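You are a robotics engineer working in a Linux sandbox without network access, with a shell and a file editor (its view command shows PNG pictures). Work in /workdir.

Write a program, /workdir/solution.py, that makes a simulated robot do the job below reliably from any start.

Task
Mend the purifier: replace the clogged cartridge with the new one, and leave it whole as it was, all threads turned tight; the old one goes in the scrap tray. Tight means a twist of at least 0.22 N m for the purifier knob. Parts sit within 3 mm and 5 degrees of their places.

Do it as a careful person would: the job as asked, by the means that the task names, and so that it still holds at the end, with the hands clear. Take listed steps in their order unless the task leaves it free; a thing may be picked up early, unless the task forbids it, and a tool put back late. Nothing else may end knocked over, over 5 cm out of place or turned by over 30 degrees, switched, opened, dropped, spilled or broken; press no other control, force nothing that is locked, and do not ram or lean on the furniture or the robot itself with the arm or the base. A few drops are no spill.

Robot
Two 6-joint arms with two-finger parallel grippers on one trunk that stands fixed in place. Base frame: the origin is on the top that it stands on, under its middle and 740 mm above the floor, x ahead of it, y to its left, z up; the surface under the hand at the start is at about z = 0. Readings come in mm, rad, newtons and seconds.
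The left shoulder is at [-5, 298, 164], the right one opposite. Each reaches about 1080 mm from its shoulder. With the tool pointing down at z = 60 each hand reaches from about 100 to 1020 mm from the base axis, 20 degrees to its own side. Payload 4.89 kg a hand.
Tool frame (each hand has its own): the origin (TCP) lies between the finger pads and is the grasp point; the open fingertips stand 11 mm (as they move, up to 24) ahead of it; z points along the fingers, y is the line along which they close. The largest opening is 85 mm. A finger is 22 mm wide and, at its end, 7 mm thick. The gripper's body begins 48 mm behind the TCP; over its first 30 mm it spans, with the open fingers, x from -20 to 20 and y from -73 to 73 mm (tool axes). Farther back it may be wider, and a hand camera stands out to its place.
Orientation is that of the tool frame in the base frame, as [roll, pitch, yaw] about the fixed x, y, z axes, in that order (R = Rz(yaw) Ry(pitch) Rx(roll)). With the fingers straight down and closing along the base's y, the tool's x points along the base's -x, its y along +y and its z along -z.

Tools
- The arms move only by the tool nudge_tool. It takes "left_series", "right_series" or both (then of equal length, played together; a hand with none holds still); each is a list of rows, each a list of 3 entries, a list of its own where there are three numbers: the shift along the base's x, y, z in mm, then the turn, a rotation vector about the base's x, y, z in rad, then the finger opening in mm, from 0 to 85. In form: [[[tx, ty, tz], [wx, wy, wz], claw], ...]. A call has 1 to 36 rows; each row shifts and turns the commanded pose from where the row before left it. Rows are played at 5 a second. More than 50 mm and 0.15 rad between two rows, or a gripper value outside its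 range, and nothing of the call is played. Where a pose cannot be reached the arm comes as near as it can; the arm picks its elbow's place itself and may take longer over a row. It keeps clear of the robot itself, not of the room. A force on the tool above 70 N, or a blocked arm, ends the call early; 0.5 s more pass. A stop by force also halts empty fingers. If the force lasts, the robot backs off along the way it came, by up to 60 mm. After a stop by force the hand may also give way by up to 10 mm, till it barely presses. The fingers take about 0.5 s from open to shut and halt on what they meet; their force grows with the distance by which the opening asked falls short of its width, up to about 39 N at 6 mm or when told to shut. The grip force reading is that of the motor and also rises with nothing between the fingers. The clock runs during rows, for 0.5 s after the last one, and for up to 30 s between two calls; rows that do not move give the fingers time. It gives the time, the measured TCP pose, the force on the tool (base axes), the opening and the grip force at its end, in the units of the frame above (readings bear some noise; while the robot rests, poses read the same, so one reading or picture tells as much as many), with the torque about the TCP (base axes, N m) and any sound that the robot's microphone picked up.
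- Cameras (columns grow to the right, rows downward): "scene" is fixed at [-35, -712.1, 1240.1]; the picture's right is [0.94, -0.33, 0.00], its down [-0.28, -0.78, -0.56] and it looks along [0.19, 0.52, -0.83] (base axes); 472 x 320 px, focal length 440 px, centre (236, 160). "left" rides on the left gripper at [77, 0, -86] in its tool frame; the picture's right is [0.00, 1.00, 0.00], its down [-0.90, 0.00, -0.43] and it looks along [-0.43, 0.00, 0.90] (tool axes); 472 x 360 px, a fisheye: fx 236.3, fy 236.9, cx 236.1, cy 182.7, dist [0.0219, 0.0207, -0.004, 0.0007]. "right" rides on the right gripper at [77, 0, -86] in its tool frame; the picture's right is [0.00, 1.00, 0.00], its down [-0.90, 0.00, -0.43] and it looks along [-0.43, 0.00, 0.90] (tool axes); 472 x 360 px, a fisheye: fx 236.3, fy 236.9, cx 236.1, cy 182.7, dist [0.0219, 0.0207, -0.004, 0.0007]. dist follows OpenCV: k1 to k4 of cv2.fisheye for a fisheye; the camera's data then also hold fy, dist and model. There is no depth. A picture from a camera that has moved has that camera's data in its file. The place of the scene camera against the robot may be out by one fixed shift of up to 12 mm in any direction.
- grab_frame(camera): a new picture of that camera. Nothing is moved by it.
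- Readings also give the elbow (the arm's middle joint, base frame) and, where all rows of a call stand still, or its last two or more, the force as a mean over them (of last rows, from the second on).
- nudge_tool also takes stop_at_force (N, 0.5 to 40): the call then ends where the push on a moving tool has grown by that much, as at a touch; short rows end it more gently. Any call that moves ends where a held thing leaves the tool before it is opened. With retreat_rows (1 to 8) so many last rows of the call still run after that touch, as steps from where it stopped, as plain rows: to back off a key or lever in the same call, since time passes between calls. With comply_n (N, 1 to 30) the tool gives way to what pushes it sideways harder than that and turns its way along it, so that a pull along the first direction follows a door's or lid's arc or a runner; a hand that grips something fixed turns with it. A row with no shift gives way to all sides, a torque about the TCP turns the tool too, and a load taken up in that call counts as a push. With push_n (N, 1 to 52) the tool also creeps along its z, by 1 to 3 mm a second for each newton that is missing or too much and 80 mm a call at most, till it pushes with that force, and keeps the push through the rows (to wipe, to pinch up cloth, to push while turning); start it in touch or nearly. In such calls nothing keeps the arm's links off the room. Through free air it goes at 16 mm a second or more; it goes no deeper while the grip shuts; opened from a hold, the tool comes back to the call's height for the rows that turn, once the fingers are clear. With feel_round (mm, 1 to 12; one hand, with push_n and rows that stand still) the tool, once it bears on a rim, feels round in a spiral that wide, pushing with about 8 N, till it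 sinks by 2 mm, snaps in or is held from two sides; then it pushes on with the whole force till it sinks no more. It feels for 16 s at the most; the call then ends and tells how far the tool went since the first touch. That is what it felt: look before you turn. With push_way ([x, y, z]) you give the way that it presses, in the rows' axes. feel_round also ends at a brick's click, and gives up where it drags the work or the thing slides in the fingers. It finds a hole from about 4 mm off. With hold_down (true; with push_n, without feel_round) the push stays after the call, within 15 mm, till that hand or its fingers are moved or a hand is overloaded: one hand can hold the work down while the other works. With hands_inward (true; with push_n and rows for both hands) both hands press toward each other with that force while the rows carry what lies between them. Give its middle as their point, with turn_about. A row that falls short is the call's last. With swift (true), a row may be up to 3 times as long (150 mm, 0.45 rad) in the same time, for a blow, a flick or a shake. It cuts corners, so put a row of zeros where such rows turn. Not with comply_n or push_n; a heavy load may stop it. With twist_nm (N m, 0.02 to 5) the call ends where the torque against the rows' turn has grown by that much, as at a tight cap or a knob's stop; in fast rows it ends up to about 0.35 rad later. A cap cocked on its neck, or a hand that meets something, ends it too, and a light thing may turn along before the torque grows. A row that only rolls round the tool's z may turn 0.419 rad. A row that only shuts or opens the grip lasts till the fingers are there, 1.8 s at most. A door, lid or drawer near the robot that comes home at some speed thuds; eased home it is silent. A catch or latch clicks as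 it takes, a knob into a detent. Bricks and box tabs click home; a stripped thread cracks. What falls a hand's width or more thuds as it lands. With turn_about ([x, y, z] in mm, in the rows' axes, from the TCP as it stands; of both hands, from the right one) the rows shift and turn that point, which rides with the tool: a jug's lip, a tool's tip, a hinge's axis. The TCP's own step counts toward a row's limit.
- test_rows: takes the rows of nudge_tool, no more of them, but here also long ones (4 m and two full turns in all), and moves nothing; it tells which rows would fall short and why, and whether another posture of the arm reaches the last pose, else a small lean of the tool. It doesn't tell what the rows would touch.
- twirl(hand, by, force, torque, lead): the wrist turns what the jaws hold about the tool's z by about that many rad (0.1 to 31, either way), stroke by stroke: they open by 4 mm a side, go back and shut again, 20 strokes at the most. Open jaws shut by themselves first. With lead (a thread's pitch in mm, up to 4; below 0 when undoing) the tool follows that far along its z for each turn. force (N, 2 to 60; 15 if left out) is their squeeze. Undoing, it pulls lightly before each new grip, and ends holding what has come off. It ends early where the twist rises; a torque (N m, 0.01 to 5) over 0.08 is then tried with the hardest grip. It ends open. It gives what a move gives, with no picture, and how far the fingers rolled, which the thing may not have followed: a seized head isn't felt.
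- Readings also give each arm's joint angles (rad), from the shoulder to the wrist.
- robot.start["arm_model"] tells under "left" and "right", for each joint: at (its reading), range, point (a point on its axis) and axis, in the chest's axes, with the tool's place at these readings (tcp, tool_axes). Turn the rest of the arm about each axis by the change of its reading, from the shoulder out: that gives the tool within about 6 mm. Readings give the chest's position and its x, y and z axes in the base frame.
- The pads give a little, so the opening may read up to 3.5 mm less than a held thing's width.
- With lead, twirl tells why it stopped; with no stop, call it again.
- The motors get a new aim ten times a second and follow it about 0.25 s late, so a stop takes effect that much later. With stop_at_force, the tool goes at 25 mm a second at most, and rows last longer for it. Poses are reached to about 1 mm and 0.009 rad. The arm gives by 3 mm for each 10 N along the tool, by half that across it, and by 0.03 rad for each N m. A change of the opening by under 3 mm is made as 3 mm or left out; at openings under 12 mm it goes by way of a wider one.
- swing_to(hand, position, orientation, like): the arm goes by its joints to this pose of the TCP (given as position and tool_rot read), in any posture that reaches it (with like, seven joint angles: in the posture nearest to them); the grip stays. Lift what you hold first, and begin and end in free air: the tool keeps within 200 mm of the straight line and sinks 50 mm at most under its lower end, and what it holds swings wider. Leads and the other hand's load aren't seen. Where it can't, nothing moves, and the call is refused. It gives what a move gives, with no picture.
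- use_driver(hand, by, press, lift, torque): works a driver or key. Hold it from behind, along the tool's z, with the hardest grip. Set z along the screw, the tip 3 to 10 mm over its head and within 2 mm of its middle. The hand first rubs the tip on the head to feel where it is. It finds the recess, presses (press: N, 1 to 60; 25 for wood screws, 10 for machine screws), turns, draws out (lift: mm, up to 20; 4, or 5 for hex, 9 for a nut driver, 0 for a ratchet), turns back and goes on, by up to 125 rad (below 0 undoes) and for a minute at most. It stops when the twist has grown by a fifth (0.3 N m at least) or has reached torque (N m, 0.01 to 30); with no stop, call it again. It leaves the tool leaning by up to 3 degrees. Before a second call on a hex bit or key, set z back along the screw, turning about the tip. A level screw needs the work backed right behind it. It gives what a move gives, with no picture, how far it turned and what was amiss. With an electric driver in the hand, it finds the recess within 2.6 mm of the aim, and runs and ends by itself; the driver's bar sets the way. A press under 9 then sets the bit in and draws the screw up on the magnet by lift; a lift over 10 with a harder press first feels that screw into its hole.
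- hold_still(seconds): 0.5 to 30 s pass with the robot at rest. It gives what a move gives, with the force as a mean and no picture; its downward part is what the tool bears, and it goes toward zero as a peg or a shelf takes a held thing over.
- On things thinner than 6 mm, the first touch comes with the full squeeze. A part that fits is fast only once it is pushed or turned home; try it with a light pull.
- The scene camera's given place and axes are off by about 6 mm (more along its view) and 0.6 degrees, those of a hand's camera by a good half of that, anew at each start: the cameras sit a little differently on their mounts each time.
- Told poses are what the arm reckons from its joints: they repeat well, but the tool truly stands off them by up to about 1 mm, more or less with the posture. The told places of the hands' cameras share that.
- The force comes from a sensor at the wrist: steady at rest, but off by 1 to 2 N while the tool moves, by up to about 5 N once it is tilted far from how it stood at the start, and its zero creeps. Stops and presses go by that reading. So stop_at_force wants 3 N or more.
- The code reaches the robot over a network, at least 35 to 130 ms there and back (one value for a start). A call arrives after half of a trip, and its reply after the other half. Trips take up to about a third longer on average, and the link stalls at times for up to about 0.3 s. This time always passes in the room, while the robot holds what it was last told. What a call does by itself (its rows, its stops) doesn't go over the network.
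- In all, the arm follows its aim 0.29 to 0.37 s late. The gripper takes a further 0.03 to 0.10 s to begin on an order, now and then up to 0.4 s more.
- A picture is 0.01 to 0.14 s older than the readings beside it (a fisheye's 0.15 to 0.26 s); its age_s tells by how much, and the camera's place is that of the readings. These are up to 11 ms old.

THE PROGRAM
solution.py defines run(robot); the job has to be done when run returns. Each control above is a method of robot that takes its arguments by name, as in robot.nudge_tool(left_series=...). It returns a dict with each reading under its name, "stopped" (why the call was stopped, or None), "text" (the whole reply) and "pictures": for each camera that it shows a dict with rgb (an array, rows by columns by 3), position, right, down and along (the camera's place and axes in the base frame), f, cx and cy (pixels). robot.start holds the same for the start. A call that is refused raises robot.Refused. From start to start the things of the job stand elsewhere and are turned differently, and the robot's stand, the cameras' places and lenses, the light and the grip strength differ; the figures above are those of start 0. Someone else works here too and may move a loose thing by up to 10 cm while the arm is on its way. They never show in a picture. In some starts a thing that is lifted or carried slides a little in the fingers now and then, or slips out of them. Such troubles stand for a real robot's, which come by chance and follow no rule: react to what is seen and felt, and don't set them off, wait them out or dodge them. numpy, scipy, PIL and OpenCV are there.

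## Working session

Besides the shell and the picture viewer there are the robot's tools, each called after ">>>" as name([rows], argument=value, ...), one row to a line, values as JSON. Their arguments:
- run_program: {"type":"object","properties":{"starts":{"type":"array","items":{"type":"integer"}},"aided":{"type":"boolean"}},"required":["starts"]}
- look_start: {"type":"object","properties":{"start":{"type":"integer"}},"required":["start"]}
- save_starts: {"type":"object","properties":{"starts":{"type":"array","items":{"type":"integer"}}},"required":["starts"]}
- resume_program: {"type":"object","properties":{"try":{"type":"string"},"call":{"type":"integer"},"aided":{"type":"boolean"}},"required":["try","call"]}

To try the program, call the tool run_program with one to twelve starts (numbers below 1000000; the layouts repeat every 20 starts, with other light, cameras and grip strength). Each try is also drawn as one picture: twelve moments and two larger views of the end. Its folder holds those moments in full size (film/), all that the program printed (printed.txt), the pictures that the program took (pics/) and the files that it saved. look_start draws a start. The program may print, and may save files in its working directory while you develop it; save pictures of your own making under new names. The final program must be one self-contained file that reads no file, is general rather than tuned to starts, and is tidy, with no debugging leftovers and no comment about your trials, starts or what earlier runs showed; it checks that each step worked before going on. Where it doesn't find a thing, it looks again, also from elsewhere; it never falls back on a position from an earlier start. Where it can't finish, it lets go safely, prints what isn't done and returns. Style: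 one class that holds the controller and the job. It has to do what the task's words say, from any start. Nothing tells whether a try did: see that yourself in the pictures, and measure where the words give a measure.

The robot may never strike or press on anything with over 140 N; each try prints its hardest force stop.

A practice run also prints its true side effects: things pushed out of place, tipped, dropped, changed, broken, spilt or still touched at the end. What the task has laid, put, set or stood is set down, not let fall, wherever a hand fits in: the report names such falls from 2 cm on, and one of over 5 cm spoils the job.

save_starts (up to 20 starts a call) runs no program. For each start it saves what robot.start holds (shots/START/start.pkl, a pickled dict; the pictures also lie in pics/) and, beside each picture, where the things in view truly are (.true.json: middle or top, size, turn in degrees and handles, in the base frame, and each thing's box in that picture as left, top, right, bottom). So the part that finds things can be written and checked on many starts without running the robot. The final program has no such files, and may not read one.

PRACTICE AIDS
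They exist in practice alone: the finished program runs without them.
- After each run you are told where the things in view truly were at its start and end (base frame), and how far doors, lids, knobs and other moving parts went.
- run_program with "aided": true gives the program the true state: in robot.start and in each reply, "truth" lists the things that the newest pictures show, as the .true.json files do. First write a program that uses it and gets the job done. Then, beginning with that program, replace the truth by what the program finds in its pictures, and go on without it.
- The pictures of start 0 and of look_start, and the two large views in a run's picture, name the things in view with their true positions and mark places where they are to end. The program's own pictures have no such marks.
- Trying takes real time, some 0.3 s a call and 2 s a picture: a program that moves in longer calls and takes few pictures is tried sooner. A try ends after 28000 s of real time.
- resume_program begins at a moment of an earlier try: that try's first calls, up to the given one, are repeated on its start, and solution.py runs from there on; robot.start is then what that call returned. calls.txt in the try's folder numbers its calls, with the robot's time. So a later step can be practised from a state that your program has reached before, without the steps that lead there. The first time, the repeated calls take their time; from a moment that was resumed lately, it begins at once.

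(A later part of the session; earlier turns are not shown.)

```bash
cd /workdir; cat dev/src/c_vision.py dev/src/d_finding.py
```

```text
    # ------------------------------------------------------------------ cameras

    @staticmethod
    def balanced(picture):
        """A picture's colours, scaled so that the wooden top always looks the same."""
        rgb = picture['rgb'].astype(np.float32)
        red, green, blue = cv2.split(rgb)
        warm = (green > 1.06 * blue) & (red > green) & (green > 0.55 * red) & (green > 60)
        if np.mean(warm & (red < 250)) > 0.02:
            gain = (WOOD / WOOD[1]) / np.median(rgb[warm & (red < 250)] / green[warm & (red < 250), None], axis=0)
            rgb *= (np.clip(gain, 0.65, 1.4) * WOOD[1] / np.median(green[warm])).astype(np.float32)
        rgb[..., 0] = np.where(red < 250, rgb[..., 0], np.maximum(rgb[..., 0], WOOD[0] / WOOD[1] * rgb[..., 1]))
        return rgb

    def make_view(self, picture):
        """A hand camera's picture with its colours sorted and the own fingers masked."""
        left, _, right = np.linalg.svd(np.column_stack([picture[k] for k in ('right', 'down', 'along')]))
        rgb, held = self.balanced(picture), {self.held.name: self.held_pose()} if self.held else {}
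        view = Record(lens=picture, origin=np.array(picture['position']), axes=left @ right, rgb=rgb, held=held)
        red, green, blue = cv2.split(cv2.GaussianBlur(rgb, (0, 0), 0.7))
        bright, dim = np.maximum(np.maximum(red, green), blue), np.minimum(np.minimum(red, green), blue)
        view.shade = {'blue': blue - red, 'green': np.minimum(green - red, green - blue), 'dark': -bright,
                      'olive': green - 1.4 * red}
        view.mask = {
            'blue': (blue > 1.08 * red + 12) & (blue > 1.04 * green + 5),
            'green': (red < 0.92 * green - 3) & (blue < 0.92 * green - 3) & (green - red > 0.58 * (green - blue)),
            'olive': (red < 0.98 * green - 1) & (blue < 0.85 * green - 4) & (green - red < 0.58 * (green - blue)),
            'dark': (bright < 135) & (bright - dim < np.where(bright < 100, 42, 25)),
            'red': (red > 2.1 * green + 10) & (red > 2.1 * blue + 10),
            'white': (red > 90) & (blue > 0.72 * red) & (blue > 0.8 * green) & (red > 0.8 * blue),
            'wood': (red > 80) & (green > 0.76 * red) & (green < red) & (blue > 0.38 * red) & (blue < 0.8 * green),
        }
        rows, columns = np.indices(rgb.shape[:2])
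        blind = (np.hypot(columns - picture['cx'], rows - picture['cy']) > 258).astype(np.uint8)
        position, rotation = self.tool()
        for box in self.hand_boxes(self.reading('grip_width'))[:-2]:
            pixels = self.project(view, position + self.box_points(box, 10) @ rotation.T)
            cv2.fillConvexPoly(blind, cv2.convexHull(np.round(pixels).astype(np.int32)), 1)
        view.clear = cv2.dilate(blind, np.ones((5, 5), np.uint8)) == 0
        return view

    def camera(self, view, change=np.zeros(6)):
        """The camera's place and axes, with the correction of its mount."""
        mount = self.mount + change
        return view.origin + view.axes @ mount[:3], view.axes @ self.turn(mount[3:])

    @staticmethod
    def distortion(lens, angle):
        return 1 + sum(k * angle ** (2 * i + 2) for i, k in enumerate(lens['dist']))

    def project(self, view, points, change=np.zeros(6)):
        origin, axes = self.camera(view, change)
        local, lens = (points - origin) @ axes, view.lens
        off = np.hypot(local[..., 0], local[..., 1]) + 1e-9
        angle = np.minimum(np.arctan2(off, local[..., 2]), 1.6)
        scale = angle * self.distortion(lens, angle) / off
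        return local[..., :2] * scale[..., None] * [lens['f'], lens['fy']] + [lens['cx'], lens['cy']]

    def unproject(self, view, pixels, height):
        """Where the rays through these pixels meet a level plane."""
        origin, axes = self.camera(view)
        lens = view.lens
        flat = (pixels - np.array([lens['cx'], lens['cy']])) / [lens['f'], lens['fy']]
        off = angle = np.linalg.norm(flat, axis=-1, keepdims=True) + 1e-9
        for _ in range(6):
            angle = off / self.distortion(lens, angle)
        rays = np.concatenate([flat / off * np.sin(angle), np.cos(angle)], axis=-1) @ axes.T
        return origin + rays * (height - origin[2]) / np.minimum(rays[..., 2:], -0.05)

    @staticmethod
    def sample(image, pixels):
        pixels = np.asarray(pixels, np.float32)
        grid = pixels.reshape(-1, 1, 2) if pixels.ndim == 2 else pixels
        values = cv2.remap(image.astype(np.float32, copy=False), grid, None, cv2.INTER_LINEAR)
        return values.reshape(pixels.shape[:-1] + image.shape[2:])

    # ------------------------------------------------------------------ outlines of the parts

    @staticmethod
    def pierces(origin, points, middle, axis, radius, half):
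        """Whether the lines of sight to these points pass through a cylinder."""
        start, rays = origin - middle, points - origin
        rise = rays @ axis + 1e-9
        ends = np.sort((np.array([[-half], [half]]) - start @ axis) / rise, axis=0)
        first, last = np.maximum(ends[0], 0), np.minimum(ends[1], 1)
        start, rays = start - (start @ axis) * axis, rays - rise[:, None] * axis
        nearest = np.clip(-(rays @ start) / (np.sum(rays ** 2, axis=1) + 1e-9), first, last)
        return (first < last) & (np.linalg.norm(start + nearest[:, None] * rays, axis=1) < radius)

    def outline(self, view, name, pose):
        """The points of a part's outline in a view, their pixels and normals, and which are in sight."""
        part, origin = PARTS[name], self.camera(view)[0]
        ring = self.ring(pose.axis, 48)
        sight = (pose.middle - origin) / np.linalg.norm(pose.middle - origin)
        plane = self.ring(sight, 4)[:2].T
        points, normals = [], []
        for shape in part.shapes:
            corners = np.vstack([pose.middle + height * pose.axis + radius * ring for height, radius in shape])
            flat = (corners - origin) @ plane / np.maximum((corners - origin) @ sight, 1)[:, None]
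            hull = corners[cv2.convexHull((1000 * flat).astype(np.float32), returnPoints=False)[:, 0]]
            loop = np.vstack([hull, hull[:1]])
            way = np.r_[0, np.cumsum(np.linalg.norm(np.diff(self.project(view, loop), axis=0), axis=1))]
            stops = np.linspace(0, way[-1], 72, endpoint=False)
            loop = np.column_stack([np.interp(stops, way, loop[:, i]) for i in range(3)])
            pixels = self.project(view, loop)
            normal = (np.roll(pixels, -1, axis=0) - np.roll(pixels, 1, axis=0))[:, ::-1] * [1, -1]
            normal *= np.sign(np.sum(normal * (pixels - pixels.mean(axis=0))))
            points.append(loop)
            normals.append(normal / (np.linalg.norm(normal, axis=1, keepdims=True) + 1e-9))
        points, normals = np.vstack(points), np.vstack(normals)
        seen = self.in_sight(view, name, pose, points)
        return Record(points=points[seen], pixels=self.project(view, points[seen]), normals=normals[seen], share=seen.mean())

    def in_sight(self, view, name, pose, points):
        """Which points of a part are hidden neither by the fingers, the purifier nor any part."""
        solids = [(other.middle, other.axis, PARTS[key].radius + 1, PARTS[key].height / 2 - 1)
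                  for key, other in {**self.poses, **view.held}.items()
                  if key != name and not (name == HOUSING and PARTS[key].core and self.on_rod(other))]
        if PARTS[name].core:
            solids.append((pose.middle, pose.axis, PARTS[name].radius - 1.5, PARTS[name].core))
        if self.centre is not None:
            solids += [(self.centre + 12 * Z, Z, 62, 11), (self.centre + 28 * Z, Z, 37, 9)]
        seen = self.sample(view.clear, self.project(view, points)) > 0.99
        for solid in solids:
            seen &= ~self.pierces(self.camera(view)[0], points, *solid)
        return seen

    def filled(self, view, name, pose):
        """The share of a part's coloured shapes that shows the colour, of what is in sight."""
        ring = self.ring(pose.axis, 12)
        points = np.vstack([pose.middle + height * pose.axis + 0.72 * PARTS[name].radius * ring
                            for shape in PARTS[name].shapes for height in np.linspace(shape[0][0], shape[-1][0], 5)[1:-1]])
        seen = self.in_sight(view, name, pose, points)
        return self.sample(view.mask[PARTS[name].colour], self.project(view, points))[seen].sum() / max(seen.sum(), 1)

    def edges(self, view, name, outline, reach):
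        """How far out along each normal the part's colour ends in the picture, and whether it does."""
        colour = PARTS[name].colour
        steps = np.arange(-reach - 1.5, reach + 1.6, 0.5)
        lines = outline.pixels[:, None] + steps[:, None] * outline.normals[:, None]
        shade = self.sample(view.shade[colour], lines)
        inside = self.sample(view.mask[colour], lines)
        fall = shade[:, :-4] - shade[:, 4:]
        backed = np.maximum(inside[:, :-4], inside[:, 1:-3]) > 0.3
        merit = np.where(backed, 1.0, 0.35) * fall * np.exp(-0.5 * (steps[2:-2] / reach) ** 2)
        best, index = np.clip(merit.argmax(axis=1), 1, fall.shape[1] - 2), np.arange(len(fall))
        before, peak, after = (fall[index, best + i] for i in (-1, 0, 1))
        fine = np.clip(0.25 * (after - before) / np.maximum(2 * peak - before - after, 1e-3), -0.5, 0.5)
        return steps[2:-2][best] + fine, peak > 9

    def agreement(self, view, name, pose):
        """The share of the visible outline that the picture bears out, and the share that is visible."""
        outline = self.outline(view, name, pose)
        if len(outline.points) < 12:
            return 0.0, 0.0
        offset, found = self.edges(view, name, outline, 3)
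        inside, outside = (self.sample(view.mask[PARTS[name].colour], outline.pixels + step * outline.normals) for step in (-1.5, 3))
        return np.mean((found & (np.abs(offset) < 1.5)) * (0.6 + 0.4 * inside) - 0.7 * outside), outline.share

    def fit(self, views, name, pose, shifts, tilts=(), mount=(), reaches=(10, 6, 4, 2.5, 2.5)):
        """Fit a part's pose to the views. Each of shifts, tilts and mount lists the ways in which
        the middle, the axis and the camera's mount are free, scaled to how far they may be off."""
        ways = np.array([np.r_[way, np.zeros(9)] for way in shifts] + [np.r_[STILL, way, np.zeros(6)] for way in tilts]
                        + [np.r_[np.zeros(6), way] for way in mount])
        total = np.zeros(len(ways))
        for reach in reaches:
            system, error = np.eye(len(ways)), -total
            for view in views:
                outline = self.outline(view, name, pose)
                if len(outline.points) < 12:
                    continue
                offset, found = self.edges(view, name, outline, reach)
                slopes = []
                for way in 1e-3 * ways:
                    moved = outline.points + way[:3] + np.cross(way[3:6], outline.points - pose.middle)
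                    slopes.append(1e3 * np.sum((self.project(view, moved, way[6:]) - outline.pixels) * outline.normals, axis=1))
                slopes = np.array(slopes)
                weight = found / (1 + (offset / (0.35 * reach)) ** 2)
                system += (slopes * weight) @ slopes.T
                error = error + (slopes * weight) @ offset
            step = np.linalg.solve(system, error)
            total += step
            change = step @ ways
            pose = Record(middle=pose.middle + change[:3], axis=self.turn(change[3:6]) @ pose.axis)
            self.mount = self.mount + change[6:]
        return pose

    # ------------------------------------------------------------------ finding the parts

    def look(self):
        """Take a picture once the hand is at rest."""
        self.pause(1)
        return self.make_view(self.robot.grab_frame(camera=self.hand)['pictures'][self.hand])

    def seated(self, name):
        return Record(middle=self.centre + PARTS[name].seat * Z, axis=Z)

    def on_rod(self, pose):
        return self.apart(pose.middle, self.centre) < 8 and pose.axis[2] > 0.95

    def floor(self, place):
        """The height of what a part rests on at a place."""
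        return FOOT.top if self.apart(place, self.centre) < FOOT.radius else TRAY.floor * self.in_tray(place)

    @staticmethod
    def depth(name, axis):
        """How far a part reaches below its middle."""
        return PARTS[name].height / 2 * abs(axis[2]) + PARTS[name].radius * np.hypot(*axis[:2])

    def refine(self, views, name, pose):
        """Fit a pose within the freedom that its way of resting leaves."""
        if self.on_rod(pose):
            return self.fit(views, name, pose, [0.5 * X, 0.5 * Y, 8 * Z])
        if abs(pose.axis[2]) > 0.99:
            return self.fit(views, name, pose, [20 * X, 20 * Y])
        reach = PARTS[name].height / 2
        propped = (self.apart(pose.middle, self.centre) < FOOT.radius + reach
                   or self.in_tray(pose.middle, -reach) and not self.in_tray(pose.middle, reach))
        play = 8 if propped else 1
        return self.fit(views, name, pose, [20 * X, 20 * Y, play * Z], [0.4 * Z, 0.03 * play * np.cross(pose.axis, Z)])

    def guesses(self, view, name):
        """Poses that could account for the patches of a part's colour in a view."""
        part = PARTS[name]
        cap = part.core and part.core + 4
        _, _, patches, pixels = cv2.connectedComponentsWithStats((view.mask[part.colour] & view.clear).astype(np.uint8))
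        ways = [(Z, up) for up in ((cap,) if cap else np.array([0, 0.15, 0.3]) * part.height)]
        ways += [(self.level(angle), cap) for angle in np.arange(16) * np.pi / 8]
        poses = [Record(middle=self.seated(name).middle + lift * Z, axis=Z) for lift in (0, 11)]
        for pixel in pixels[1:][patches[1:, cv2.CC_STAT_AREA] > 25]:
            for (axis, along), floor in product(ways, (0, TRAY.floor, FOOT.top)):
                middle = self.unproject(view, pixel, floor + self.depth(name, axis) + along * axis[2]) - along * axis
                if abs(self.floor(middle) - floor) < 1:
                    poses.append(Record(middle=middle, axis=axis))
        return [pose for pose in poses if self.is_open(pose.middle) and self.filled(view, name, pose) > 0.2]

    def merit(self, view, name, pose):
        """How well a view bears out a pose, from 0 to 1; None where too little of the part is in sight."""
        score, share = self.agreement(view, name, pose)
        return score * min(1.0, 1.4 * self.filled(view, name, pose)) * (0.8 + 0.2 * share) if share > 0.4 else None

    def is_possible(self, name, pose):
        """Whether a part could rest like this: not sunk into the table or the purifier, nor in the air."""
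        if self.on_rod(pose):
            return -4 < pose.middle[2] - PARTS[name].seat < 25
        lowest = pose.middle[2] - self.depth(name, pose.axis)
        return self.is_open(pose.middle) and self.apart(pose.middle, self.centre) > 35 and -8 < lowest - self.floor(pose.middle) < 35

    def hole_contrast(self, view, name, pose):
        """The brightness of the middle of the end that faces the camera, against that round it;
        None where that end is not seen well enough."""
        origin, ring = self.camera(view)[0], self.ring(pose.axis, 8)
        face = pose.middle + np.sign((origin - pose.middle) @ pose.axis) * PARTS[name].height / 2 * pose.axis
        facing = (origin - face) @ (face - pose.middle) / (PARTS[name].height / 2)
        if 330 * facing < np.sum((origin - face) ** 2) or not self.in_sight(view, name, pose, face + 10 * ring).all():
            return None
        light, spots = cv2.GaussianBlur(view.rgb.max(axis=2), (0, 0), 1.2), face + np.vstack([STILL, 2 * ring, 4 * ring])
        around = np.sort(self.sample(light, self.project(view, spots[:, None] + 7 * ring)))[:, 1]
        return np.min(self.sample(light, self.project(view, spots)) / around)

    def right_way_up(self, view, name, pose):
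        """Turn a pose end for end where the hole in one end of the part shows that it lies the other way."""
        contrast = self.hole_contrast(view, name, pose) if PARTS[name].holed and not self.on_rod(pose) else None
        if contrast is None:
            return pose
        toward = np.sign((self.camera(view)[0] - pose.middle) @ pose.axis)
        sign = toward * PARTS[name].holed * (1 if contrast < 0.7 else -1)
        return self.refine([view], name, Record(middle=pose.middle, axis=sign * pose.axis))

    def detect(self, views, name, least=0.3):
        """The pose of a part that the views bear out best, if they show the part. One that lies is
        taken to have toppled with its top away from where it last was."""
        best = None
        for guess in [guess for view in views[-3:] for guess in self.guesses(view, name)]:
            pose = self.refine(views, name, guess)
            merits = [merit for view in views if (merit := self.merit(view, name, pose)) is not None]
            merit = np.mean(merits or [0]) - 0.15 * (pose.axis[2] < 0.95)
            if merit > least and self.is_possible(name, pose):
                best, least = pose, merit
        if best and best.axis[2] < 0.5 and (best.middle - self.last_places.get(name, best.middle))[:2] @ best.axis[:2] < 0:
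            best.axis = -best.axis
        return best

    def coarseness(self, view, place):
        """How far along the table one pixel of a view reaches at a place."""
        sight = self.camera(view)[0] - place
        return sight @ sight / (view.lens['f'] * max(sight[2], 1))

    def track(self, view, name):
        """Bring a part's pose up to date, as far as the view is sharp enough; tell whether it shows the part."""
        known = self.poses.get(name)
        pose = known and self.refine([view], name, known)
        merit = self.merit(view, name, pose) if pose else 0
        if merit is None:
            return False
        if merit < 0.35 or not self.is_possible(name, pose):
            pose = self.detect([view], name, 0.5 if known else 0.3)
        if not pose:
            return False
        coarseness = self.coarseness(view, pose.middle)
        if not known or coarseness < 1.5 or self.apart(known.middle, pose.middle) > 5 * coarseness:
            self.poses[name] = self.right_way_up(view, name, pose)
            self.last_places[name] = pose.middle if pose.axis[2] > 0.99 else pose.middle - 50 * self.poses[name].axis
        return True

    def observe(self):
        """Look, and follow up all that may have moved. Gives the names of the loose parts in sight."""
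        view = self.look()
        if self.held:
            self.track_held(view)
        self.track_tray(view)
        self.table |= self.top_view([view], 'wood', 0) > 0.5
        return [name for name in PARTS if not (self.held and self.held.name == name) and self.track(view, name)]

    def grasp(self, name, pose, stance):
        """How a part lies in the tool frame once the fingers, which centre it, have closed."""
        rotation = self.orientation(stance)
        middle, axis = (pose.middle - stance[:3]) @ rotation * [1, 0, 1], pose.axis @ rotation * [1, 0, 1]
        return Record(name=name, middle=middle, axis=axis / np.linalg.norm(axis))

    def carried(self, held, stance):
        """The pose of a part that is held so, in a stance."""
        rotation = self.orientation(stance)
        return Record(middle=stance[:3] + rotation @ held.middle, axis=rotation @ held.axis)

    def held_pose(self):
        return self.carried(self.held, self.stance())

    def track_held(self, view):
        """See whether the held part has slid in the fingers."""
        name, known = self.held.name, self.held_pose()
        poses = [self.fit([view], name, Record(middle=known.middle - slide * Z, axis=known.axis),
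                          [0.7 * X, 0.7 * Y, 2 * Z], [0.03 * self.tool()[1][:, 1]]) for slide in (0, 4, 9, 15, 22)]
        self.held = self.grasp(name, max(poses, key=lambda pose: self.agreement(view, name, pose)[0]), self.stance())

    def lookouts(self, first):
        """Stances high over the table from which to search, beginning with those near a place."""
        places = np.array([(x, y) for x in (220, 430) for y in (-330, -110, 110, 330)])
        places = np.vstack([first[:2], places[self.apart(places, first) > 60]])
        for swing in (0, 1.6, -1.6):
            for place in places[np.argsort(self.apart(places, first))]:
                stance = np.r_[place, 340, self.heading(place) + swing, 0]
                if self.posture(stance)[1]:
                    yield stance

    def search(self, name, near):
        """Look from one place after another until a part is seen."""
        self.poses.pop(name, None)
        for stance in self.lookouts(near):
            self.travel(stance)
            if name in self.observe():
                return
        raise LookupError(f'the {name} is nowhere to be seen')

    def locate(self, name):
        if name not in self.poses:
            self.search(name, self.stance())
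        return self.poses[name]

    def find_purifier(self):
        """Find the purifier by its housing. Views from all round give its axis and the camera's mount."""
        previous = None
        for stance in self.lookouts(np.array([220.0, -110.0])):
            self.travel(stance)
            view = self.look()
            _, _, patches, pixels = cv2.connectedComponentsWithStats((view.mask['blue'] & view.clear).astype(np.uint8))
            poses = [self.fit([view], HOUSING, Record(middle=self.unproject(view, pixel, PARTS[HOUSING].seat), axis=Z),
                              [20 * X, 20 * Y]) for pixel in pixels[1:][patches[1:, cv2.CC_STAT_AREA] > 150]]
            pose = max(poses, key=lambda pose: self.merit(view, HOUSING, pose) or 0, default=None)
            if pose and (self.merit(view, HOUSING, pose) or 0) > 0.4:
                if previous and self.apart(previous.middle, pose.middle) < 15:
                    break
                previous = pose
        else:
            raise LookupError('the purifier is nowhere to be seen')
        self.centre = pose.middle * [1, 1, 0]
        self.poses = {name: self.seated(name) for name in (KNOB, HOUSING, OLD)}
        views = []
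        for height, swing in ((340, 1.6), (210, 1.6), (210, -1.6), (340, -1.6), (340, 0), (210, 0)):
            self.follow([np.r_[self.centre[:2], height, self.heading(self.centre) + swing, 0]], 45)
            views.append(self.look())
        for _ in range(2):
            pose = self.fit(views, HOUSING, pose, [20 * X, 20 * Y], mount=np.diag([4, 4, 4, 0.008, 0.008, 0.008]))
            self.centre = pose.middle * [1, 1, 0]
            self.poses = {name: self.seated(name) for name in (KNOB, HOUSING, OLD)}
        return views
```

```bash
cd /workdir; cat dev/src/e_maps.py dev/src/f_handling.py
```

```text
    # ------------------------------------------------------------------ maps of the table

    def top_view(self, views, colour, height):
        """Where on a level plane any of the views, looking down steeply enough, shows a colour."""
        points = np.dstack([GRID, np.full(GRID.shape[:2], height)])
        return np.max([self.sample(view.mask[colour] & view.clear, self.project(view, points))
                       * (self.apart(GRID, view.origin) < 1.8 * (view.origin[2] - height)) for view in views], axis=0)

    def match(self, picture, boxes, angles):
        """The place and turn at which rectangles (low corner, high corner, weight) best fit a top view."""
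        steps = np.arange(-56, 57) * CELL
        offsets = np.stack(np.meshgrid(steps, steps, indexing='ij'), axis=-1)
        best = Record(score=-np.inf)
        for angle in angles:
            axes = self.turn(angle * Z)[:2, :2]
            areas = [(np.all((offsets @ axes > low) & (offsets @ axes < high), axis=-1), weight) for low, high, weight in boxes]
            scores = cv2.filter2D(picture, -1, sum(weight * area / area.sum() for area, weight in areas))
            if scores.max() > best.score:
                best = Record(score=scores.max(), place=GRID.reshape(-1, 2)[scores.argmax()], axes=axes)
        return best

    def find_tray(self, views):
        red = self.top_view(views, 'red', TRAY.rim / 2) - self.top_view(views, 'wood', TRAY.rim / 2)
        tray = self.match(red, [(-TRAY.half, TRAY.half, 1)], np.radians(np.arange(0, 180, 6)))
        self.tray = tray if tray.score > 0.4 else None

    def track_tray(self, view):
        """Find the tray anew where it is not known, or where bare table shows in its place."""
        if not self.tray or self.top_view([view], 'wood', TRAY.rim / 2)[self.in_tray(GRID, 12)].mean() > 0.06:
            self.find_tray([view])

    def find_leaflet(self, views):
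        """The leaflet faces the robot: paper behind its foot, bare table in front."""
        paper = self.top_view(views, 'white', 0) - self.top_view(views, 'wood', 0)
        leaflet = self.match(paper, [((0, -LEAFLET.half), (50, LEAFLET.half), 1), ((-30, -LEAFLET.half), (0, LEAFLET.half), -1)],
                             np.radians(np.arange(-45, 46, 3)))
        if leaflet.score > 0.9:
            self.leaflet = leaflet

    def find_spout(self, views):
        """The spout rises from the white block that stands out from the purifier's foot."""
        def white(angle):
            points = self.centre + 22 * Z + np.arange(72, 96, 4)[:, None] * self.level(angle)
            return sum(self.sample(view.mask['white'] & view.clear, self.project(view, points)).sum() for view in views)
        self.spout = max(np.radians(np.arange(0, 360, 3)),
                         key=lambda angle: white(angle - 0.06) + white(angle + 0.06) - white(angle - 0.4) - white(angle + 0.4))

    def in_tray(self, place, margin=0):
        return bool(self.tray) and np.all(np.abs((place[..., :2] - self.tray.place) @ self.tray.axes) < TRAY.half - margin, axis=-1)

    def is_open(self, place):
        """Whether a part could be here, rather than in the robot's feet or behind the pictures on the leaflet."""
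        if self.leaflet:
            depth, along = (place[:2] - self.leaflet.place) @ self.leaflet.axes
            if depth > 0 and abs(along) < LEAFLET.half + 0.6 * depth:
                return False
        feet = np.array([MAST[0][:2], *self.bases.values()])
        return self.apart(feet, place).min() > 75 and self.apart(place, self.centre) < 600

    def columns(self, without):
        """All that stands on the table, as upright columns (x, y, radius, top), without one part.
        If that part is on the rod, the rod and all else on it are left out with it."""
        bare = without in self.poses and self.on_rod(self.poses[without])
        columns = list(MAST)
        for hand, base in self.bases.items():
            columns.append((*base, 80, 230))
            if hand != self.hand:
                angle = SIDES[hand] * (self.state[f'{hand}_joint angles'][0] + np.pi / 2)
                columns.append((*(base + 140 * self.level(-angle)[:2]), 85, 900))
        if self.spout is not None:
            axes = self.turn(self.spout * Z)[:2, :2]
            columns += [(*(self.centre[:2] + axes @ (x, y)), radius, top) for x, y, radius, top in PURIFIER if x or y or not bare]
        if self.tray:
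            rim = [corner * TRAY.half for along in np.linspace(-1, 1, 26) for side in (-1, 1)
                   for corner in (np.array([along, side]), np.array([side, along]))]
            columns += [(*(self.tray.place + self.tray.axes @ point), 3, TRAY.rim) for point in rim]
        if self.leaflet:
            columns += [(*(self.leaflet.place + self.leaflet.axes @ (depth, along)), 12, LEAFLET.height * (depth + 12) / LEAFLET.depth)
                        for depth in range(8, LEAFLET.depth, 16) for along in range(-LEAFLET.half, LEAFLET.half + 1, 15)]
        for name, pose in self.poses.items():
            part, lean = PARTS[name], np.hypot(*pose.axis[:2])
            if name != without and not (bare and self.on_rod(pose)):
                reach = max(part.height / 2 - 0.7 * part.radius * lean, 0)
                for x, y, z in pose.middle + np.linspace(-reach, reach, 7)[:, None] * pose.axis:
                    columns.append((x, y, part.radius, z + part.radius * lean))
        return columns

    def terrain(self, margin, without=None):
        """The height of what stands on each cell, with a margin round it."""
        heights = np.zeros(GRID.shape[:2], np.float32)
        for x, y, radius, top in sorted(self.columns(without), key=lambda column: column[3]):
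            row, column = np.round(16 * ([x, y] - GRID[0, 0]) / CELL).astype(int)
            cv2.circle(heights, (int(column), int(row)), int(16 * (radius + margin) / CELL), float(top + margin), -1, shift=4)
        return heights

    @staticmethod
    def lookup(grid, points):
        cells = np.clip(np.round((points[..., :2] - GRID[0, 0]) / CELL).astype(int), 0, np.array(grid.shape) - 1)
        return grid[cells[..., 0], cells[..., 1]]

    def free_spots(self, name):
        """Patches of bare table, near the purifier, with room round them for the hand; the best come first."""
        terrain = self.terrain(0)

        def room(free):
            return CELL * cv2.distanceTransform(free.astype(np.uint8), cv2.DIST_L2, 5)
        bare = cv2.morphologyEx(self.table.astype(np.uint8), cv2.MORPH_CLOSE, np.ones((3, 3), np.uint8)) > 0
        margin = room(bare & (terrain == 0)) - PARTS[name].radius
        merit = np.minimum(margin, 55) + 0.6 * np.minimum(room(terrain < 60), 115) - 0.15 * self.apart(GRID, self.centre)
        out = self.apart(GRID, self.bases[self.hand])
        left = (margin > 10) & (out > 280) & (out < 780) & (GRID[..., 0] > 120)
        while left.any():
            spot = GRID[left][merit[left].argmax()]
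            left &= self.apart(GRID, spot) > 50
            yield spot

    def tray_spots(self):
        return [self.tray.place + self.tray.axes @ shift for shift in ((0, 0), (24, 0), (-24, 0), (0, 18), (0, -18))]

    # ------------------------------------------------------------------ ways over the table

    def hand_points(self, opening, held=None):
        """Points all over the gripper and what it holds, in the tool frame."""
        points = [self.box_points(box, 14) for box in self.hand_boxes(opening)]
        if held:
            part, ring = PARTS[held.name], self.ring(held.axis, 12)
            points += [held.middle + along * part.height * held.axis + out * part.radius * ring
                       for along in np.linspace(-0.5, 0.5, 7) for out in (0.5, 1)]
        return np.vstack(points)

    def headroom(self, terrain, stance, points):
        """How far the hand and the wrist could sink from a stance before they meet the terrain."""
        ball = 55 * np.array([X, -X, Y, -Y, -Z])
        points = np.vstack([stance[:3] + points @ self.orientation(stance).T, *(self.posture(stance)[0][:, None] + ball)])
        return np.min(points[:, 2] - self.lookup(terrain, points))

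    def has_room(self, terrain, stance, points):
        """Whether the hand can come straight down into a stance, to within a touch."""
        return (all(self.posture(stance + height * RISE)[1] for height in (0, 100))
                and self.headroom(terrain, stance, points) > -3)

    def route(self, corners, terrain, points):
        """The stances along straight legs, at heights that clear the terrain, and the cost of that way.
        A held part is kept low; the empty hand stays over all that can stand on the table."""
        path = [corners[0]]
        for goal in corners[1:]:
            count = int(max(self.apart(goal, path[-1]) / 20, np.abs(goal - path[-1])[3:].max() / 0.11)) + 1
            path.extend(np.linspace(path[-1], goal, count + 1)[1:])
        path = np.array(path)
        lowest = np.array([stance[2] - self.headroom(terrain, stance, points) + 11 for stance in path])
        lowest[[0, -1]] = np.maximum(lowest, path[:, 2])[[0, -1]]
        if not self.held:
            lowest = np.maximum(lowest, np.maximum(path[:, 2], 140))
        way = np.r_[0, np.cumsum(self.apart(path[1:], path[:-1]) + 1)]
        heights = np.max(lowest - 2.0 * np.maximum(np.abs(way[:, None] - way) - 12, 0), axis=1)
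        path[:, 2] = np.minimum(heights, 380)
        awkward = sum(not self.posture(stance)[1] for stance in path)
        return path, np.gradient(way) @ (heights + 40) + 60 * np.abs(np.diff(heights)).sum() + 1e5 * awkward

    def travel(self, goal):
        """Go to a stance, round or over whatever is in the way."""
        start, points = self.stance(), self.hand_points(self.reading('grip_width'), self.held)
        terrain, length = np.maximum(self.terrain(16), TRAY.rim - 3), self.apart(start, goal)
        aside = np.r_[np.cross(goal[:3] - start[:3], Z) / max(length, 1), 0, 0]
        ways = [[start, goal]] + [[start, start + along * (goal - start) + off * aside, goal] for along in (0.25, 0.5, 0.75)
                                  for off in (40, -40, 80, -80, 130, -130) if abs(off) < 0.6 * length + 100 * np.ptp([start[3], goal[3]])]
        path = min((self.route(way, terrain, points) for way in ways), key=lambda route: route[1])[0]
        self.follow([*path, goal], 26 if self.held else 45)

    # ------------------------------------------------------------------ planning grips and releases

    def yaws(self):
        """The hand's yaws, beginning with the one that it has at the purifier."""
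        return self.heading(self.centre) + np.array(sorted(range(-12, 13), key=abs)) * np.pi / 12

    @staticmethod
    def over(floor, stance):
        """A stance, raised if need be so that the shut fingers stay over a floor."""
        tips = 25 * np.cos(stance[4]) + 11 * abs(np.sin(stance[4]))
        return stance + max(floor + tips - stance[2], 0) * RISE

    def grips(self, name, pose):
        """The stances in which the fingers close across a part's axis."""
        along = np.arctan2(pose.axis[1], pose.axis[0]) + np.pi * np.arange(-2, 3)
        for pitch, yaw in product(PITCHES, self.yaws() if abs(pose.axis[2]) > 0.99 else along):
            forward = self.orientation([*STILL, yaw, pitch])[:, 2]
            point = pose.middle - (PARTS[name].hold - 10) * (pose.axis @ forward) * pose.axis - 10 * forward
            yield self.over(pose.middle[2] - self.depth(name, pose.axis), np.r_[point, yaw, pitch])

    @staticmethod
    def slant(held):
        """The pitch at which the hand would hold a part upright."""
        return np.arctan2(held.axis[0], -held.axis[2])

    def leans(self, held):
        """The quarter turns from upright in which a part that is held so can be put down, fewest first."""
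        return [lean for lean in (0, 1, -1, 2) if abs(self.wrap(self.slant(held) + lean * np.pi / 2)) < 0.95]

    def changes(self, held):
        """How often a part that is held so has yet to be put down and taken anew, to be held from above."""
        return (abs(self.slant(held)) > 0.15) + abs(self.leans(held)[0])

    def failures(self, stance):
        """How many stances like this one have failed since the last that worked."""
        return sum(np.linalg.norm((stance - failed) * [0.02, 0.02, 0, 1, 2]) < 0.5 for failed in self.shunned)

    def stance_for(self, held, place, yaw, lean=0):
        """The stance that brings the middle of a part that is held so to a place."""
        stance = np.r_[STILL, yaw, self.wrap(self.slant(held) + lean * np.pi / 2)]
        return stance + np.r_[place - self.carried(held, stance).middle, 0, 0]

    def release(self, held, spots):
        """How a part that is held so is best put down on one of these spots: as nearly upright as the
        grip allows and, unless it is scrap, so that a better grip can follow. None where there is no way."""
        name, part = held.name, PARTS[held.name]
        terrain, wider = self.terrain(10, without=name), self.terrain(14, without=name)
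        loaded, empty = self.hand_points(2 * part.radius + 20, held), self.hand_points(min(2 * part.radius + 28, 85))
        for lean, spot, yaw in product(self.leans(held), spots, self.yaws()):
            floor = self.floor(spot)
            place = np.r_[spot, floor + (part.radius if lean % 2 else part.height / 2)]
            stance = self.over(floor, self.stance_for(held, place, yaw, lean))
            pose = Record(middle=place, axis=self.carried(held, stance).axis)
            if self.failures(stance) or not self.has_room(terrain, stance, loaded):
                continue
            better = (grip for grip in self.grips(name, pose) if self.changes(self.grasp(name, pose, grip)) <= abs(lean))
            if (name == OLD or any(self.has_room(wider, grip, empty) for grip in better)) and self.can_reach(stance):
                return Record(stance=stance, pose=pose, points=loaded)
        return None

    def choose_grip(self, name):
        """The stance and the opening with which a part is best taken: with room to spare round the
        fingers, with few changes of grip to follow, and unlike grips that have failed."""
        pose, options, suits_tray = self.poses[name], [], {}
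        for stance in self.grips(name, pose):
            held = self.grasp(name, pose, stance)
            slant = round(self.slant(held), 1)
            if name == OLD and slant not in suits_tray:
                suits_tray[slant] = self.release(held, self.tray_spots()) is not None
            cost = 10 * (not suits_tray[slant]) + abs(stance[4]) if name == OLD else 10 * self.changes(held) + abs(slant)
            options += [(cost + 6 * self.failures(stance) + risk, margin, stance) for margin, risk in ((14, 0), (8, 4), (3, 15))]
        openings = {margin: min(2 * PARTS[name].radius + 9 + 1.3 * margin, 85) for _, margin, _ in options}
        checks = {margin: (self.terrain(margin, without=name), self.hand_points(opening)) for margin, opening in openings.items()}
        for _, margin, stance in sorted(options, key=lambda option: option[0]):
            terrain, points = checks[margin]
            if self.has_room(terrain, stance, points) and self.can_reach(stance):
                return stance, openings[margin]
        raise RuntimeError(f'the hand cannot get at the {name}')

    # ------------------------------------------------------------------ taking and setting down

    def has_moved(self, name, planned, limit):
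        pose = self.poses[name]
        return self.apart(planned.middle, pose.middle) > limit or pose.axis @ planned.axis < 0.99

    def approach(self, name):
        """Bring the open hand over a part until a look from there agrees with the planned grip."""
        for _ in range(6):
            planned = self.locate(name)
            stance, opening = self.choose_grip(name)
            self.grip(opening)
            self.travel(stance + max(65, 140 - stance[2]) * RISE)
            if name not in self.observe():
                del self.poses[name]
            elif not self.has_moved(name, planned, 6):
                return stance + np.r_[self.poses[name].middle - planned.middle, 0, 0]
        raise RuntimeError(f'the {name} is not where it seemed to be')

    def reach_for(self, name):
        """Put the open fingers round a part."""
        stance, planned = self.approach(name), self.poses[name]
        self.shunned.append(stance)
        if self.follow([stance + 55 * RISE, stance], 5, touch=7):
            raise RuntimeError(f'the fingers met something on the way to the {name}')
        if self.track(self.look(), name) and self.has_moved(name, planned, 8):
            raise RuntimeError(f'the {name} is no longer between the fingers')
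        self.settle(stance + np.r_[(self.poses[name].middle - planned.middle) * [1, 1, 0], 0, 0])

    def take(self, name):
        """Pick a part up, unless it is in the hand; from the purifier, it is unscrewed or drawn off the rod."""
        if self.held:
            return
        self.reach_for(name)
        pose = self.poses[name]
        held = self.grasp(name, pose, self.stance())
        if name == KNOB and self.on_rod(pose):
            self.unscrew()
        self.grip(0)
        if abs(self.reading('grip_width') - 2 * PARTS[name].radius + 1) > 4:
            raise RuntimeError(f'the fingers did not close on the {name}')
        self.held, self.shunned = held, []
        del self.poses[name]
        start = self.stance()
        if self.on_rod(pose):
            self.lift_off_rod()
        else:
            back = 10 * RISE - np.r_[(15 + 45 * abs(start[4])) * self.tool()[1][:, 2], 0, 0]
            self.follow([start + 10 * RISE, start + back], 12)
        self.observe()

    def lift_off_rod(self):
        foot = self.held_pose().middle[2] - PARTS[self.held.name].height / 2
        self.follow([self.stance() + (max(ROD_TOP - foot, 0) + 14) * RISE], 12)

    def let_go(self, pose):
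        """Open the fingers and rise; the part, which should have this pose, is then checked by eye."""
        name, self.held, self.shunned = self.held.name, None, []
        self.poses[name] = pose
        self.grip(2 * PARTS[name].radius + 20)
        self.follow([self.stance() + 70 * RISE], 20)
        if name not in self.observe():
            del self.poses[name]
            raise RuntimeError(f'the {name} did not stay where it was put')

    def set_down(self, release):
        """Carry the held part to its spot and lower it until the floor there bears it."""
        name, stance, floor = self.held.name, release.stance, self.floor(release.pose.middle)
        self.shunned.append(stance)
        self.travel(stance + (TRAY.rim + 8 - floor) * RISE)
        self.observe()
        if self.floor(release.pose.middle) != floor or not self.has_room(self.terrain(3), stance, release.points):
            raise RuntimeError(f'the spot for the {name} is no longer free')
        if not self.follow([stance + 15 * RISE, stance - 15 * RISE], 3, touch=4):
            raise RuntimeError(f'the {name} did not come to rest')
        if self.stance()[2] > stance[2] + 16:
            raise RuntimeError(f'something is in the way of the {name}')
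        self.let_go(release.pose)

    def park(self):
        """Put the held part down on a free patch of the table."""
        release = self.release(self.held, list(islice(self.free_spots(self.held.name), 12)))
        if not release:
            raise RuntimeError(f'there is no room for the {self.held.name}')
        self.set_down(release)
```

```bash
cd /workdir; cat dev/hook.py dev/x_drop.py dev/off.py dev/ed.py; ls runs | tail -30
```

```text
# ---------------------------------------------------------------------- development logging
import pickle, time, copy, traceback
np.set_printoptions(precision=1, suppress=True, linewidth=200)
import builtins
DEV = open('dev.txt', 'w')
def print(*a):
    t = ' '.join(str(x) for x in a)
    DEV.write(t + '\n'); DEV.flush()
    if not t.startswith((' ', '==', 'survey', 'tray', 'leaflet')): builtins.print(t[:200])
NAMES = {'purifier knob': KNOB, 'purifier housing': HOUSING, 'clogged cartridge': OLD, 'new cartridge': NEW}


class Spy:
    def __init__(s, robot):
        s.r = robot; s.start = robot.start; s.Refused = robot.Refused; s.n = 0; s.truth = None; s.job = None; s.hook = None

    def __getattr__(s, name):
        f = getattr(s.r, name)

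        def g(**k):
            if s.hook: k = s.hook(name, k) or k
            rep = f(**k); s.n += 1
            if name == 'grab_frame':
                s.truth = rep.get('truth'); s.pic = rep['pictures'][k['camera']]
            elif name != 'test_rows':
                h = s.job.hand
                opts = {a: b for a, b in k.items() if 'series' not in a and a != 'hand'}
                if opts or rep['stopped']:
                    print('   #%d t%.0f' % (s.n, rep['time']), name, opts, np.array(rep[h + '_position']), 'F', rep[h + '_contact_force'], 'T', rep[h + '_ft_torque'][2], 'w', rep[h + '_grip_width'], rep.get('fingers rolled', ''), '|', (rep['stopped'] or '').split(';')[0].replace('the force on the tool changed by as much as was asked','touch'))
                for line in rep['text'].split('\n'):
                    if 'sound' in line or 'heard' in line or 'short' in line: print('   #%d' % s.n, line)
            return rep
        return g


def true_pose(truth, name):
    for t in truth or []:
        if NAMES.get(t['name']) == name: return t


class DevJob(PurifierJob):
    def __init__(s, robot):
        spy = Spy(robot); spy.job = s; s.log = []
        super().__init__(spy)

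    def look(s):
        v = super().look()
        s.log.append(dict(n=s.robot.n, pic=s.robot.pic, truth=s.robot.truth, state={k: x for k, x in s.state.items() if k not in ('pictures', 'text', 'arm_model', 'truth')},
                          job=copy.deepcopy({k: getattr(s, k) for k in ('hand', 'bases', 'mount', 'centre', 'spout', 'tray', 'leaflet', 'held', 'poses')})))
        s.view = v
        return v

    def report(s, view, name, pose, tag):
        t = true_pose(s.robot.truth, name)
        a = s.agreement(view, name, pose)
        txt = '%s %s %s ax %s agr %.2f/%.2f fill %.2f' % (tag, name, pose.middle, np.round(pose.axis * 100).astype(int), a[0], a[1], s.filled(view, name, pose))
        if t: txt += ' | err %s tilt %s' % (pose.middle - t['centre'], t['tilt'])
        if t and tag.startswith('HELD'): txt += ' true in hand %s' % ((t['centre'] - s.tool()[0]) @ s.tool()[1])
        if PARTS[name].holed and not s.on_rod(pose) and not tag.startswith('HELD'):
            c = s.hole_contrast(view, name, pose)
            if c is not None: txt += ' hole %.2f' % c
        print('     ' + txt)

    def observe(s):
        before = dict(s.poses); tray = s.tray
        seen = super().observe(); view = s.view
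        print('   #%d look %d t%.0f at' % (s.robot.n, len(s.log) - 1, s.state['time']), s.stance(), 'w', s.reading('grip_width'))
        if s.tray is not tray: print('     TRAY', s.tray and (s.tray.place, round(float(s.tray.score), 2)), [t.get('top', t.get('centre')) for t in s.robot.truth or [] if 'tray' in t['name']])
        if s.held:
            s.report(view, s.held.name, s.held_pose(), 'HELD %s' % s.held.middle)
        for n in PARTS:
            t = true_pose(s.robot.truth, n)
            if n in seen:
                p = s.poses[n]
                moved = n not in before or np.linalg.norm(before[n].middle - p.middle) > 5 or before[n].axis @ p.axis < 0.95
                if moved or s.apart(p.middle, s.stance()) < 40 or (t and np.linalg.norm(p.middle - t['centre']) > 5): s.report(view, n, p, 'NEWPOSE' if moved else 'seen')
            elif t and not (s.held and s.held.name == n) and (n not in s.poses or np.linalg.norm(s.poses[n].middle - t['centre']) > 8):
                print('     MISSED', n, t['centre'], t['tilt'])
        return seen

    def survey(s):
        super().survey()
        print('survey: centre', s.centre, 'mount', s.mount * [1, 1, 1, 1e3, 1e3, 1e3], 'spout', np.degrees(s.spout), 'new', s.poses[NEW].middle)
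        for n in ('tray', 'leaflet'):
            r = getattr(s, n)
            print(n, r and (r.place, round(float(r.score), 2), round(float(np.degrees(np.arctan2(r.axes[1, 0], r.axes[0, 0]))))))
        return True

    def choose_grip(s, name):
        n = s.robot.n; t = time.process_time()
        r = super().choose_grip(name)
        print('   grip', name, np.round(r[0][:3]), np.round(r[0][3:], 2).tolist(), 'open', r[1], 'tests', s.robot.n - n, 'cpu %.1f' % (time.process_time() - t))
        return r

    def set_down(s, release):
        print('   release', s.held.name, np.round(release.stance[:3]), np.round(release.stance[3:], 2).tolist(), 'axis', release.pose.axis)
        return super().set_down(release)

    def follow(s, *a, **k):
        try:
            return super().follow(*a, **k)
        except RuntimeError as e:
            if 'did not get' in str(e): print('   TEXT', s.state['text'].replace('\n', ' | ')[:900], 'goal', a[0][-1])
            raise

    def attempt(s, step, *a):
        print('== STEP', step.__name__, *a, 't', s.state['time'])
        return super().attempt(step, *a)


SETUP = None


def run(robot):
    job = DevJob(robot)
    t = time.process_time()
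    if SETUP: SETUP(job)
    try:
        job.run()
    finally:
        print('cpu', round(time.process_time() - t, 1), 'time', job.state['time'], 'calls', job.robot.n)
        pickle.dump(job.log, open('log.pkl', 'wb'))


def SETUP(job):
    """drop each part once at a random row of a carry"""
    seed = int(abs(job.robot.start['pictures']['left']['position'][0]) * 1000 + abs(job.robot.start['pictures']['scene']['position'][1]) * 10) + SEED
    rng = np.random.default_rng(seed)
    left = {n: rng.integers(1, 45) for n in PARTS if rng.random() < RATE}
    print('   planned drops', left)

    def hook(name, k):
        if name != 'nudge_tool' or not job.held or job.held.name not in left or len(k) > 1: return
        rows = k['left_series']
        for i, r in enumerate(rows[:30]):
            if np.linalg.norm(r[0]) > 3:
                left[job.held.name] -= 1
                if left[job.held.name] <= 0:
                    del left[job.held.name]
                    w = min(job.reading('grip_width') + 10, 85)
                    print('FORCED DROP', job.held.name, 'at', job.tool()[0] + np.sum([r[0] for r in rows[:i + 1]], axis=0))
                    z = [[0, 0, 0], [0, 0, 0]]
                    return {'left_series': rows[:i] + [r[:2] + [w] for r in rows[i:i + 2]] + [z + [w], z + [w], z + [0.0], z + [0.0]]}
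    job.robot.hook = hook


SEED, RATE = 0, 0.6
import sys,pickle,glob,copy,numpy as np,cv2
from PIL import Image
np.set_printoptions(precision=2,suppress=True,linewidth=200)
src=''.join(open(f).read() for f in sorted(glob.glob('/workdir/dev/src/[a-y]_*.py')))
exec(compile(src,'src','exec'))
NAMES = {'purifier knob': KNOB, 'purifier housing': HOUSING, 'clogged cartridge': OLD, 'new cartridge': NEW}
ST0=pickle.load(open('/workdir/shots/0/start.pkl','rb'))
def load(run):
    r,_,st=str(run).partition('.')
    return pickle.load(open(glob.glob(f'/workdir/runs/{int(r):03d}_start{st or "*"}/log.pkl')[0],'rb'))
def runs(*rs): return [f'{r}.'+d.split('start')[1].split('/')[0] for r in rs for d in sorted(glob.glob(f'/workdir/runs/{r:03d}_*/log.pkl'))]
def job(e):
    j=PurifierJob(Record(start=ST0)); j.state=e['state']
    for k,v in copy.deepcopy(e['job']).items(): setattr(j,k,v)
    return j, j.make_view(e['pic'])
def truth(e): return {NAMES.get(t['name'],t['name']):t for t in e['truth'] or []}
def draw(j,v,items,s=2,crop=None,text=None):
    im=np.clip(v.rgb,0,255).astype(np.uint8); im=cv2.resize(im,None,fx=s,fy=s,interpolation=cv2.INTER_CUBIC)
    for n,p in items:
        o=j.outline(v,n,p)
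        for u in o.pixels[::1 if s>1 else 3]: cv2.circle(im,tuple(int(c) for c in np.round((u+.5)*s-.5)),1 if s>1 else 0,(255,0,255),-1)
    if crop: im=im[int(crop[1]*s):int(crop[3]*s),int(crop[0]*s):int(crop[2]*s)].copy()
    if text: cv2.putText(im,text,(4,16),0,0.55,(0,255,255),2)
    return im
def sheet(ims,cols,out='/tmp/m.png'):
    H=max(i.shape[0] for i in ims);W=max(i.shape[1] for i in ims)
    M=np.zeros((H*((len(ims)+cols-1)//cols),W*cols,3),np.uint8)
    for k,i in enumerate(ims): M[k//cols*H:k//cols*H+i.shape[0],k%cols*W:k%cols*W+i.shape[1]]=i
    Image.fromarray(M).save(out)
def show(run,idx,cols=4,s=1,crop=None):
    L=load(run); ims=[]
    for i in idx:
        if i>=len(L): break
        j,v=job(L[i]); items=list(j.poses.items())+([(j.held.name,j.held_pose())] if j.held else [])
        ims.append(draw(j,v,items,s,crop,f'{run}:{i}'))
    sheet(ims,cols)
def diag(run,i,n,s=4,half=70,pose=None):
    e=load(run)[i]; j,v=job(e); t=truth(e).get(n)
    p=pose or (j.held_pose() if j.held and j.held.name==n else j.refine([v],n,Record(middle=np.array(t['centre'],float),axis=Z)))
    o=j.outline(v,n,p); off,f=j.edges(v,n,o,3)
    c=j.project(v,p.middle); x0,y0=[int(np.clip(a-half,0,m-2*half)) for a,m in zip(c,(472,360))]
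    im=cv2.resize(np.clip(v.rgb,0,255).astype(np.uint8),None,fx=s,fy=s,interpolation=cv2.INTER_CUBIC)
    m=cv2.resize(v.mask[PARTS[n].colour].astype(np.uint8),None,fx=s,fy=s,interpolation=cv2.INTER_NEAREST)
    cv2.drawContours(im,cv2.findContours(m,cv2.RETR_LIST,cv2.CHAIN_APPROX_NONE)[0],-1,(255,255,0),1)
    for u,a,b in zip(o.pixels,off,f): cv2.circle(im,tuple(int(c) for c in np.round((u+.5)*s-.5)),2,(0,255,0) if b and abs(a)<1.5 else (255,0,0),-1)
    im=im[y0*s:(y0+2*half)*s,x0*s:(x0+2*half)*s].copy()
    a=j.agreement(v,n,p); cv2.putText(im,f'{run}:{i} a{a[0]:.2f} s{a[1]:.2f} f{j.filled(v,n,p):.2f}',(4,16),0,0.55,(0,255,255),2)
    return im
if __name__=='__main__':
    show(sys.argv[1],eval(sys.argv[2]),*[eval(a) for a in sys.argv[3:]])
def sub(name, old, new, count=1):
    import glob
    path = glob.glob(f'/workdir/dev/src/{name}_*.py')[0] if len(name) == 1 else name
    s = open(path).read(); assert old in s, (path, old[:70]); open(path, 'w').write(s.replace(old, new, count))
def between(name, start, end, new):
    import glob
    path = glob.glob(f'/workdir/dev/src/{name}_*.py')[0] if len(name) == 1 else name
    s = open(path).read(); i = s.index(start); j = s.index(end, i + 1) if end else len(s); open(path, 'w').write(s[:i] + new + s[j:])
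013_start7
013_start8
013_start9
014_start0
014_start1
014_start17
014_start4
014_start5
014_start7
014_start8
014_start9
015_start8
016_start0
016_start1
016_start17
016_start4
016_start7
016_start8
017_start10
017_start11
017_start12
017_start13
017_start14
017_start15
017_start16
017_start17
017_start18
017_start19
017_start3
017_start7
```

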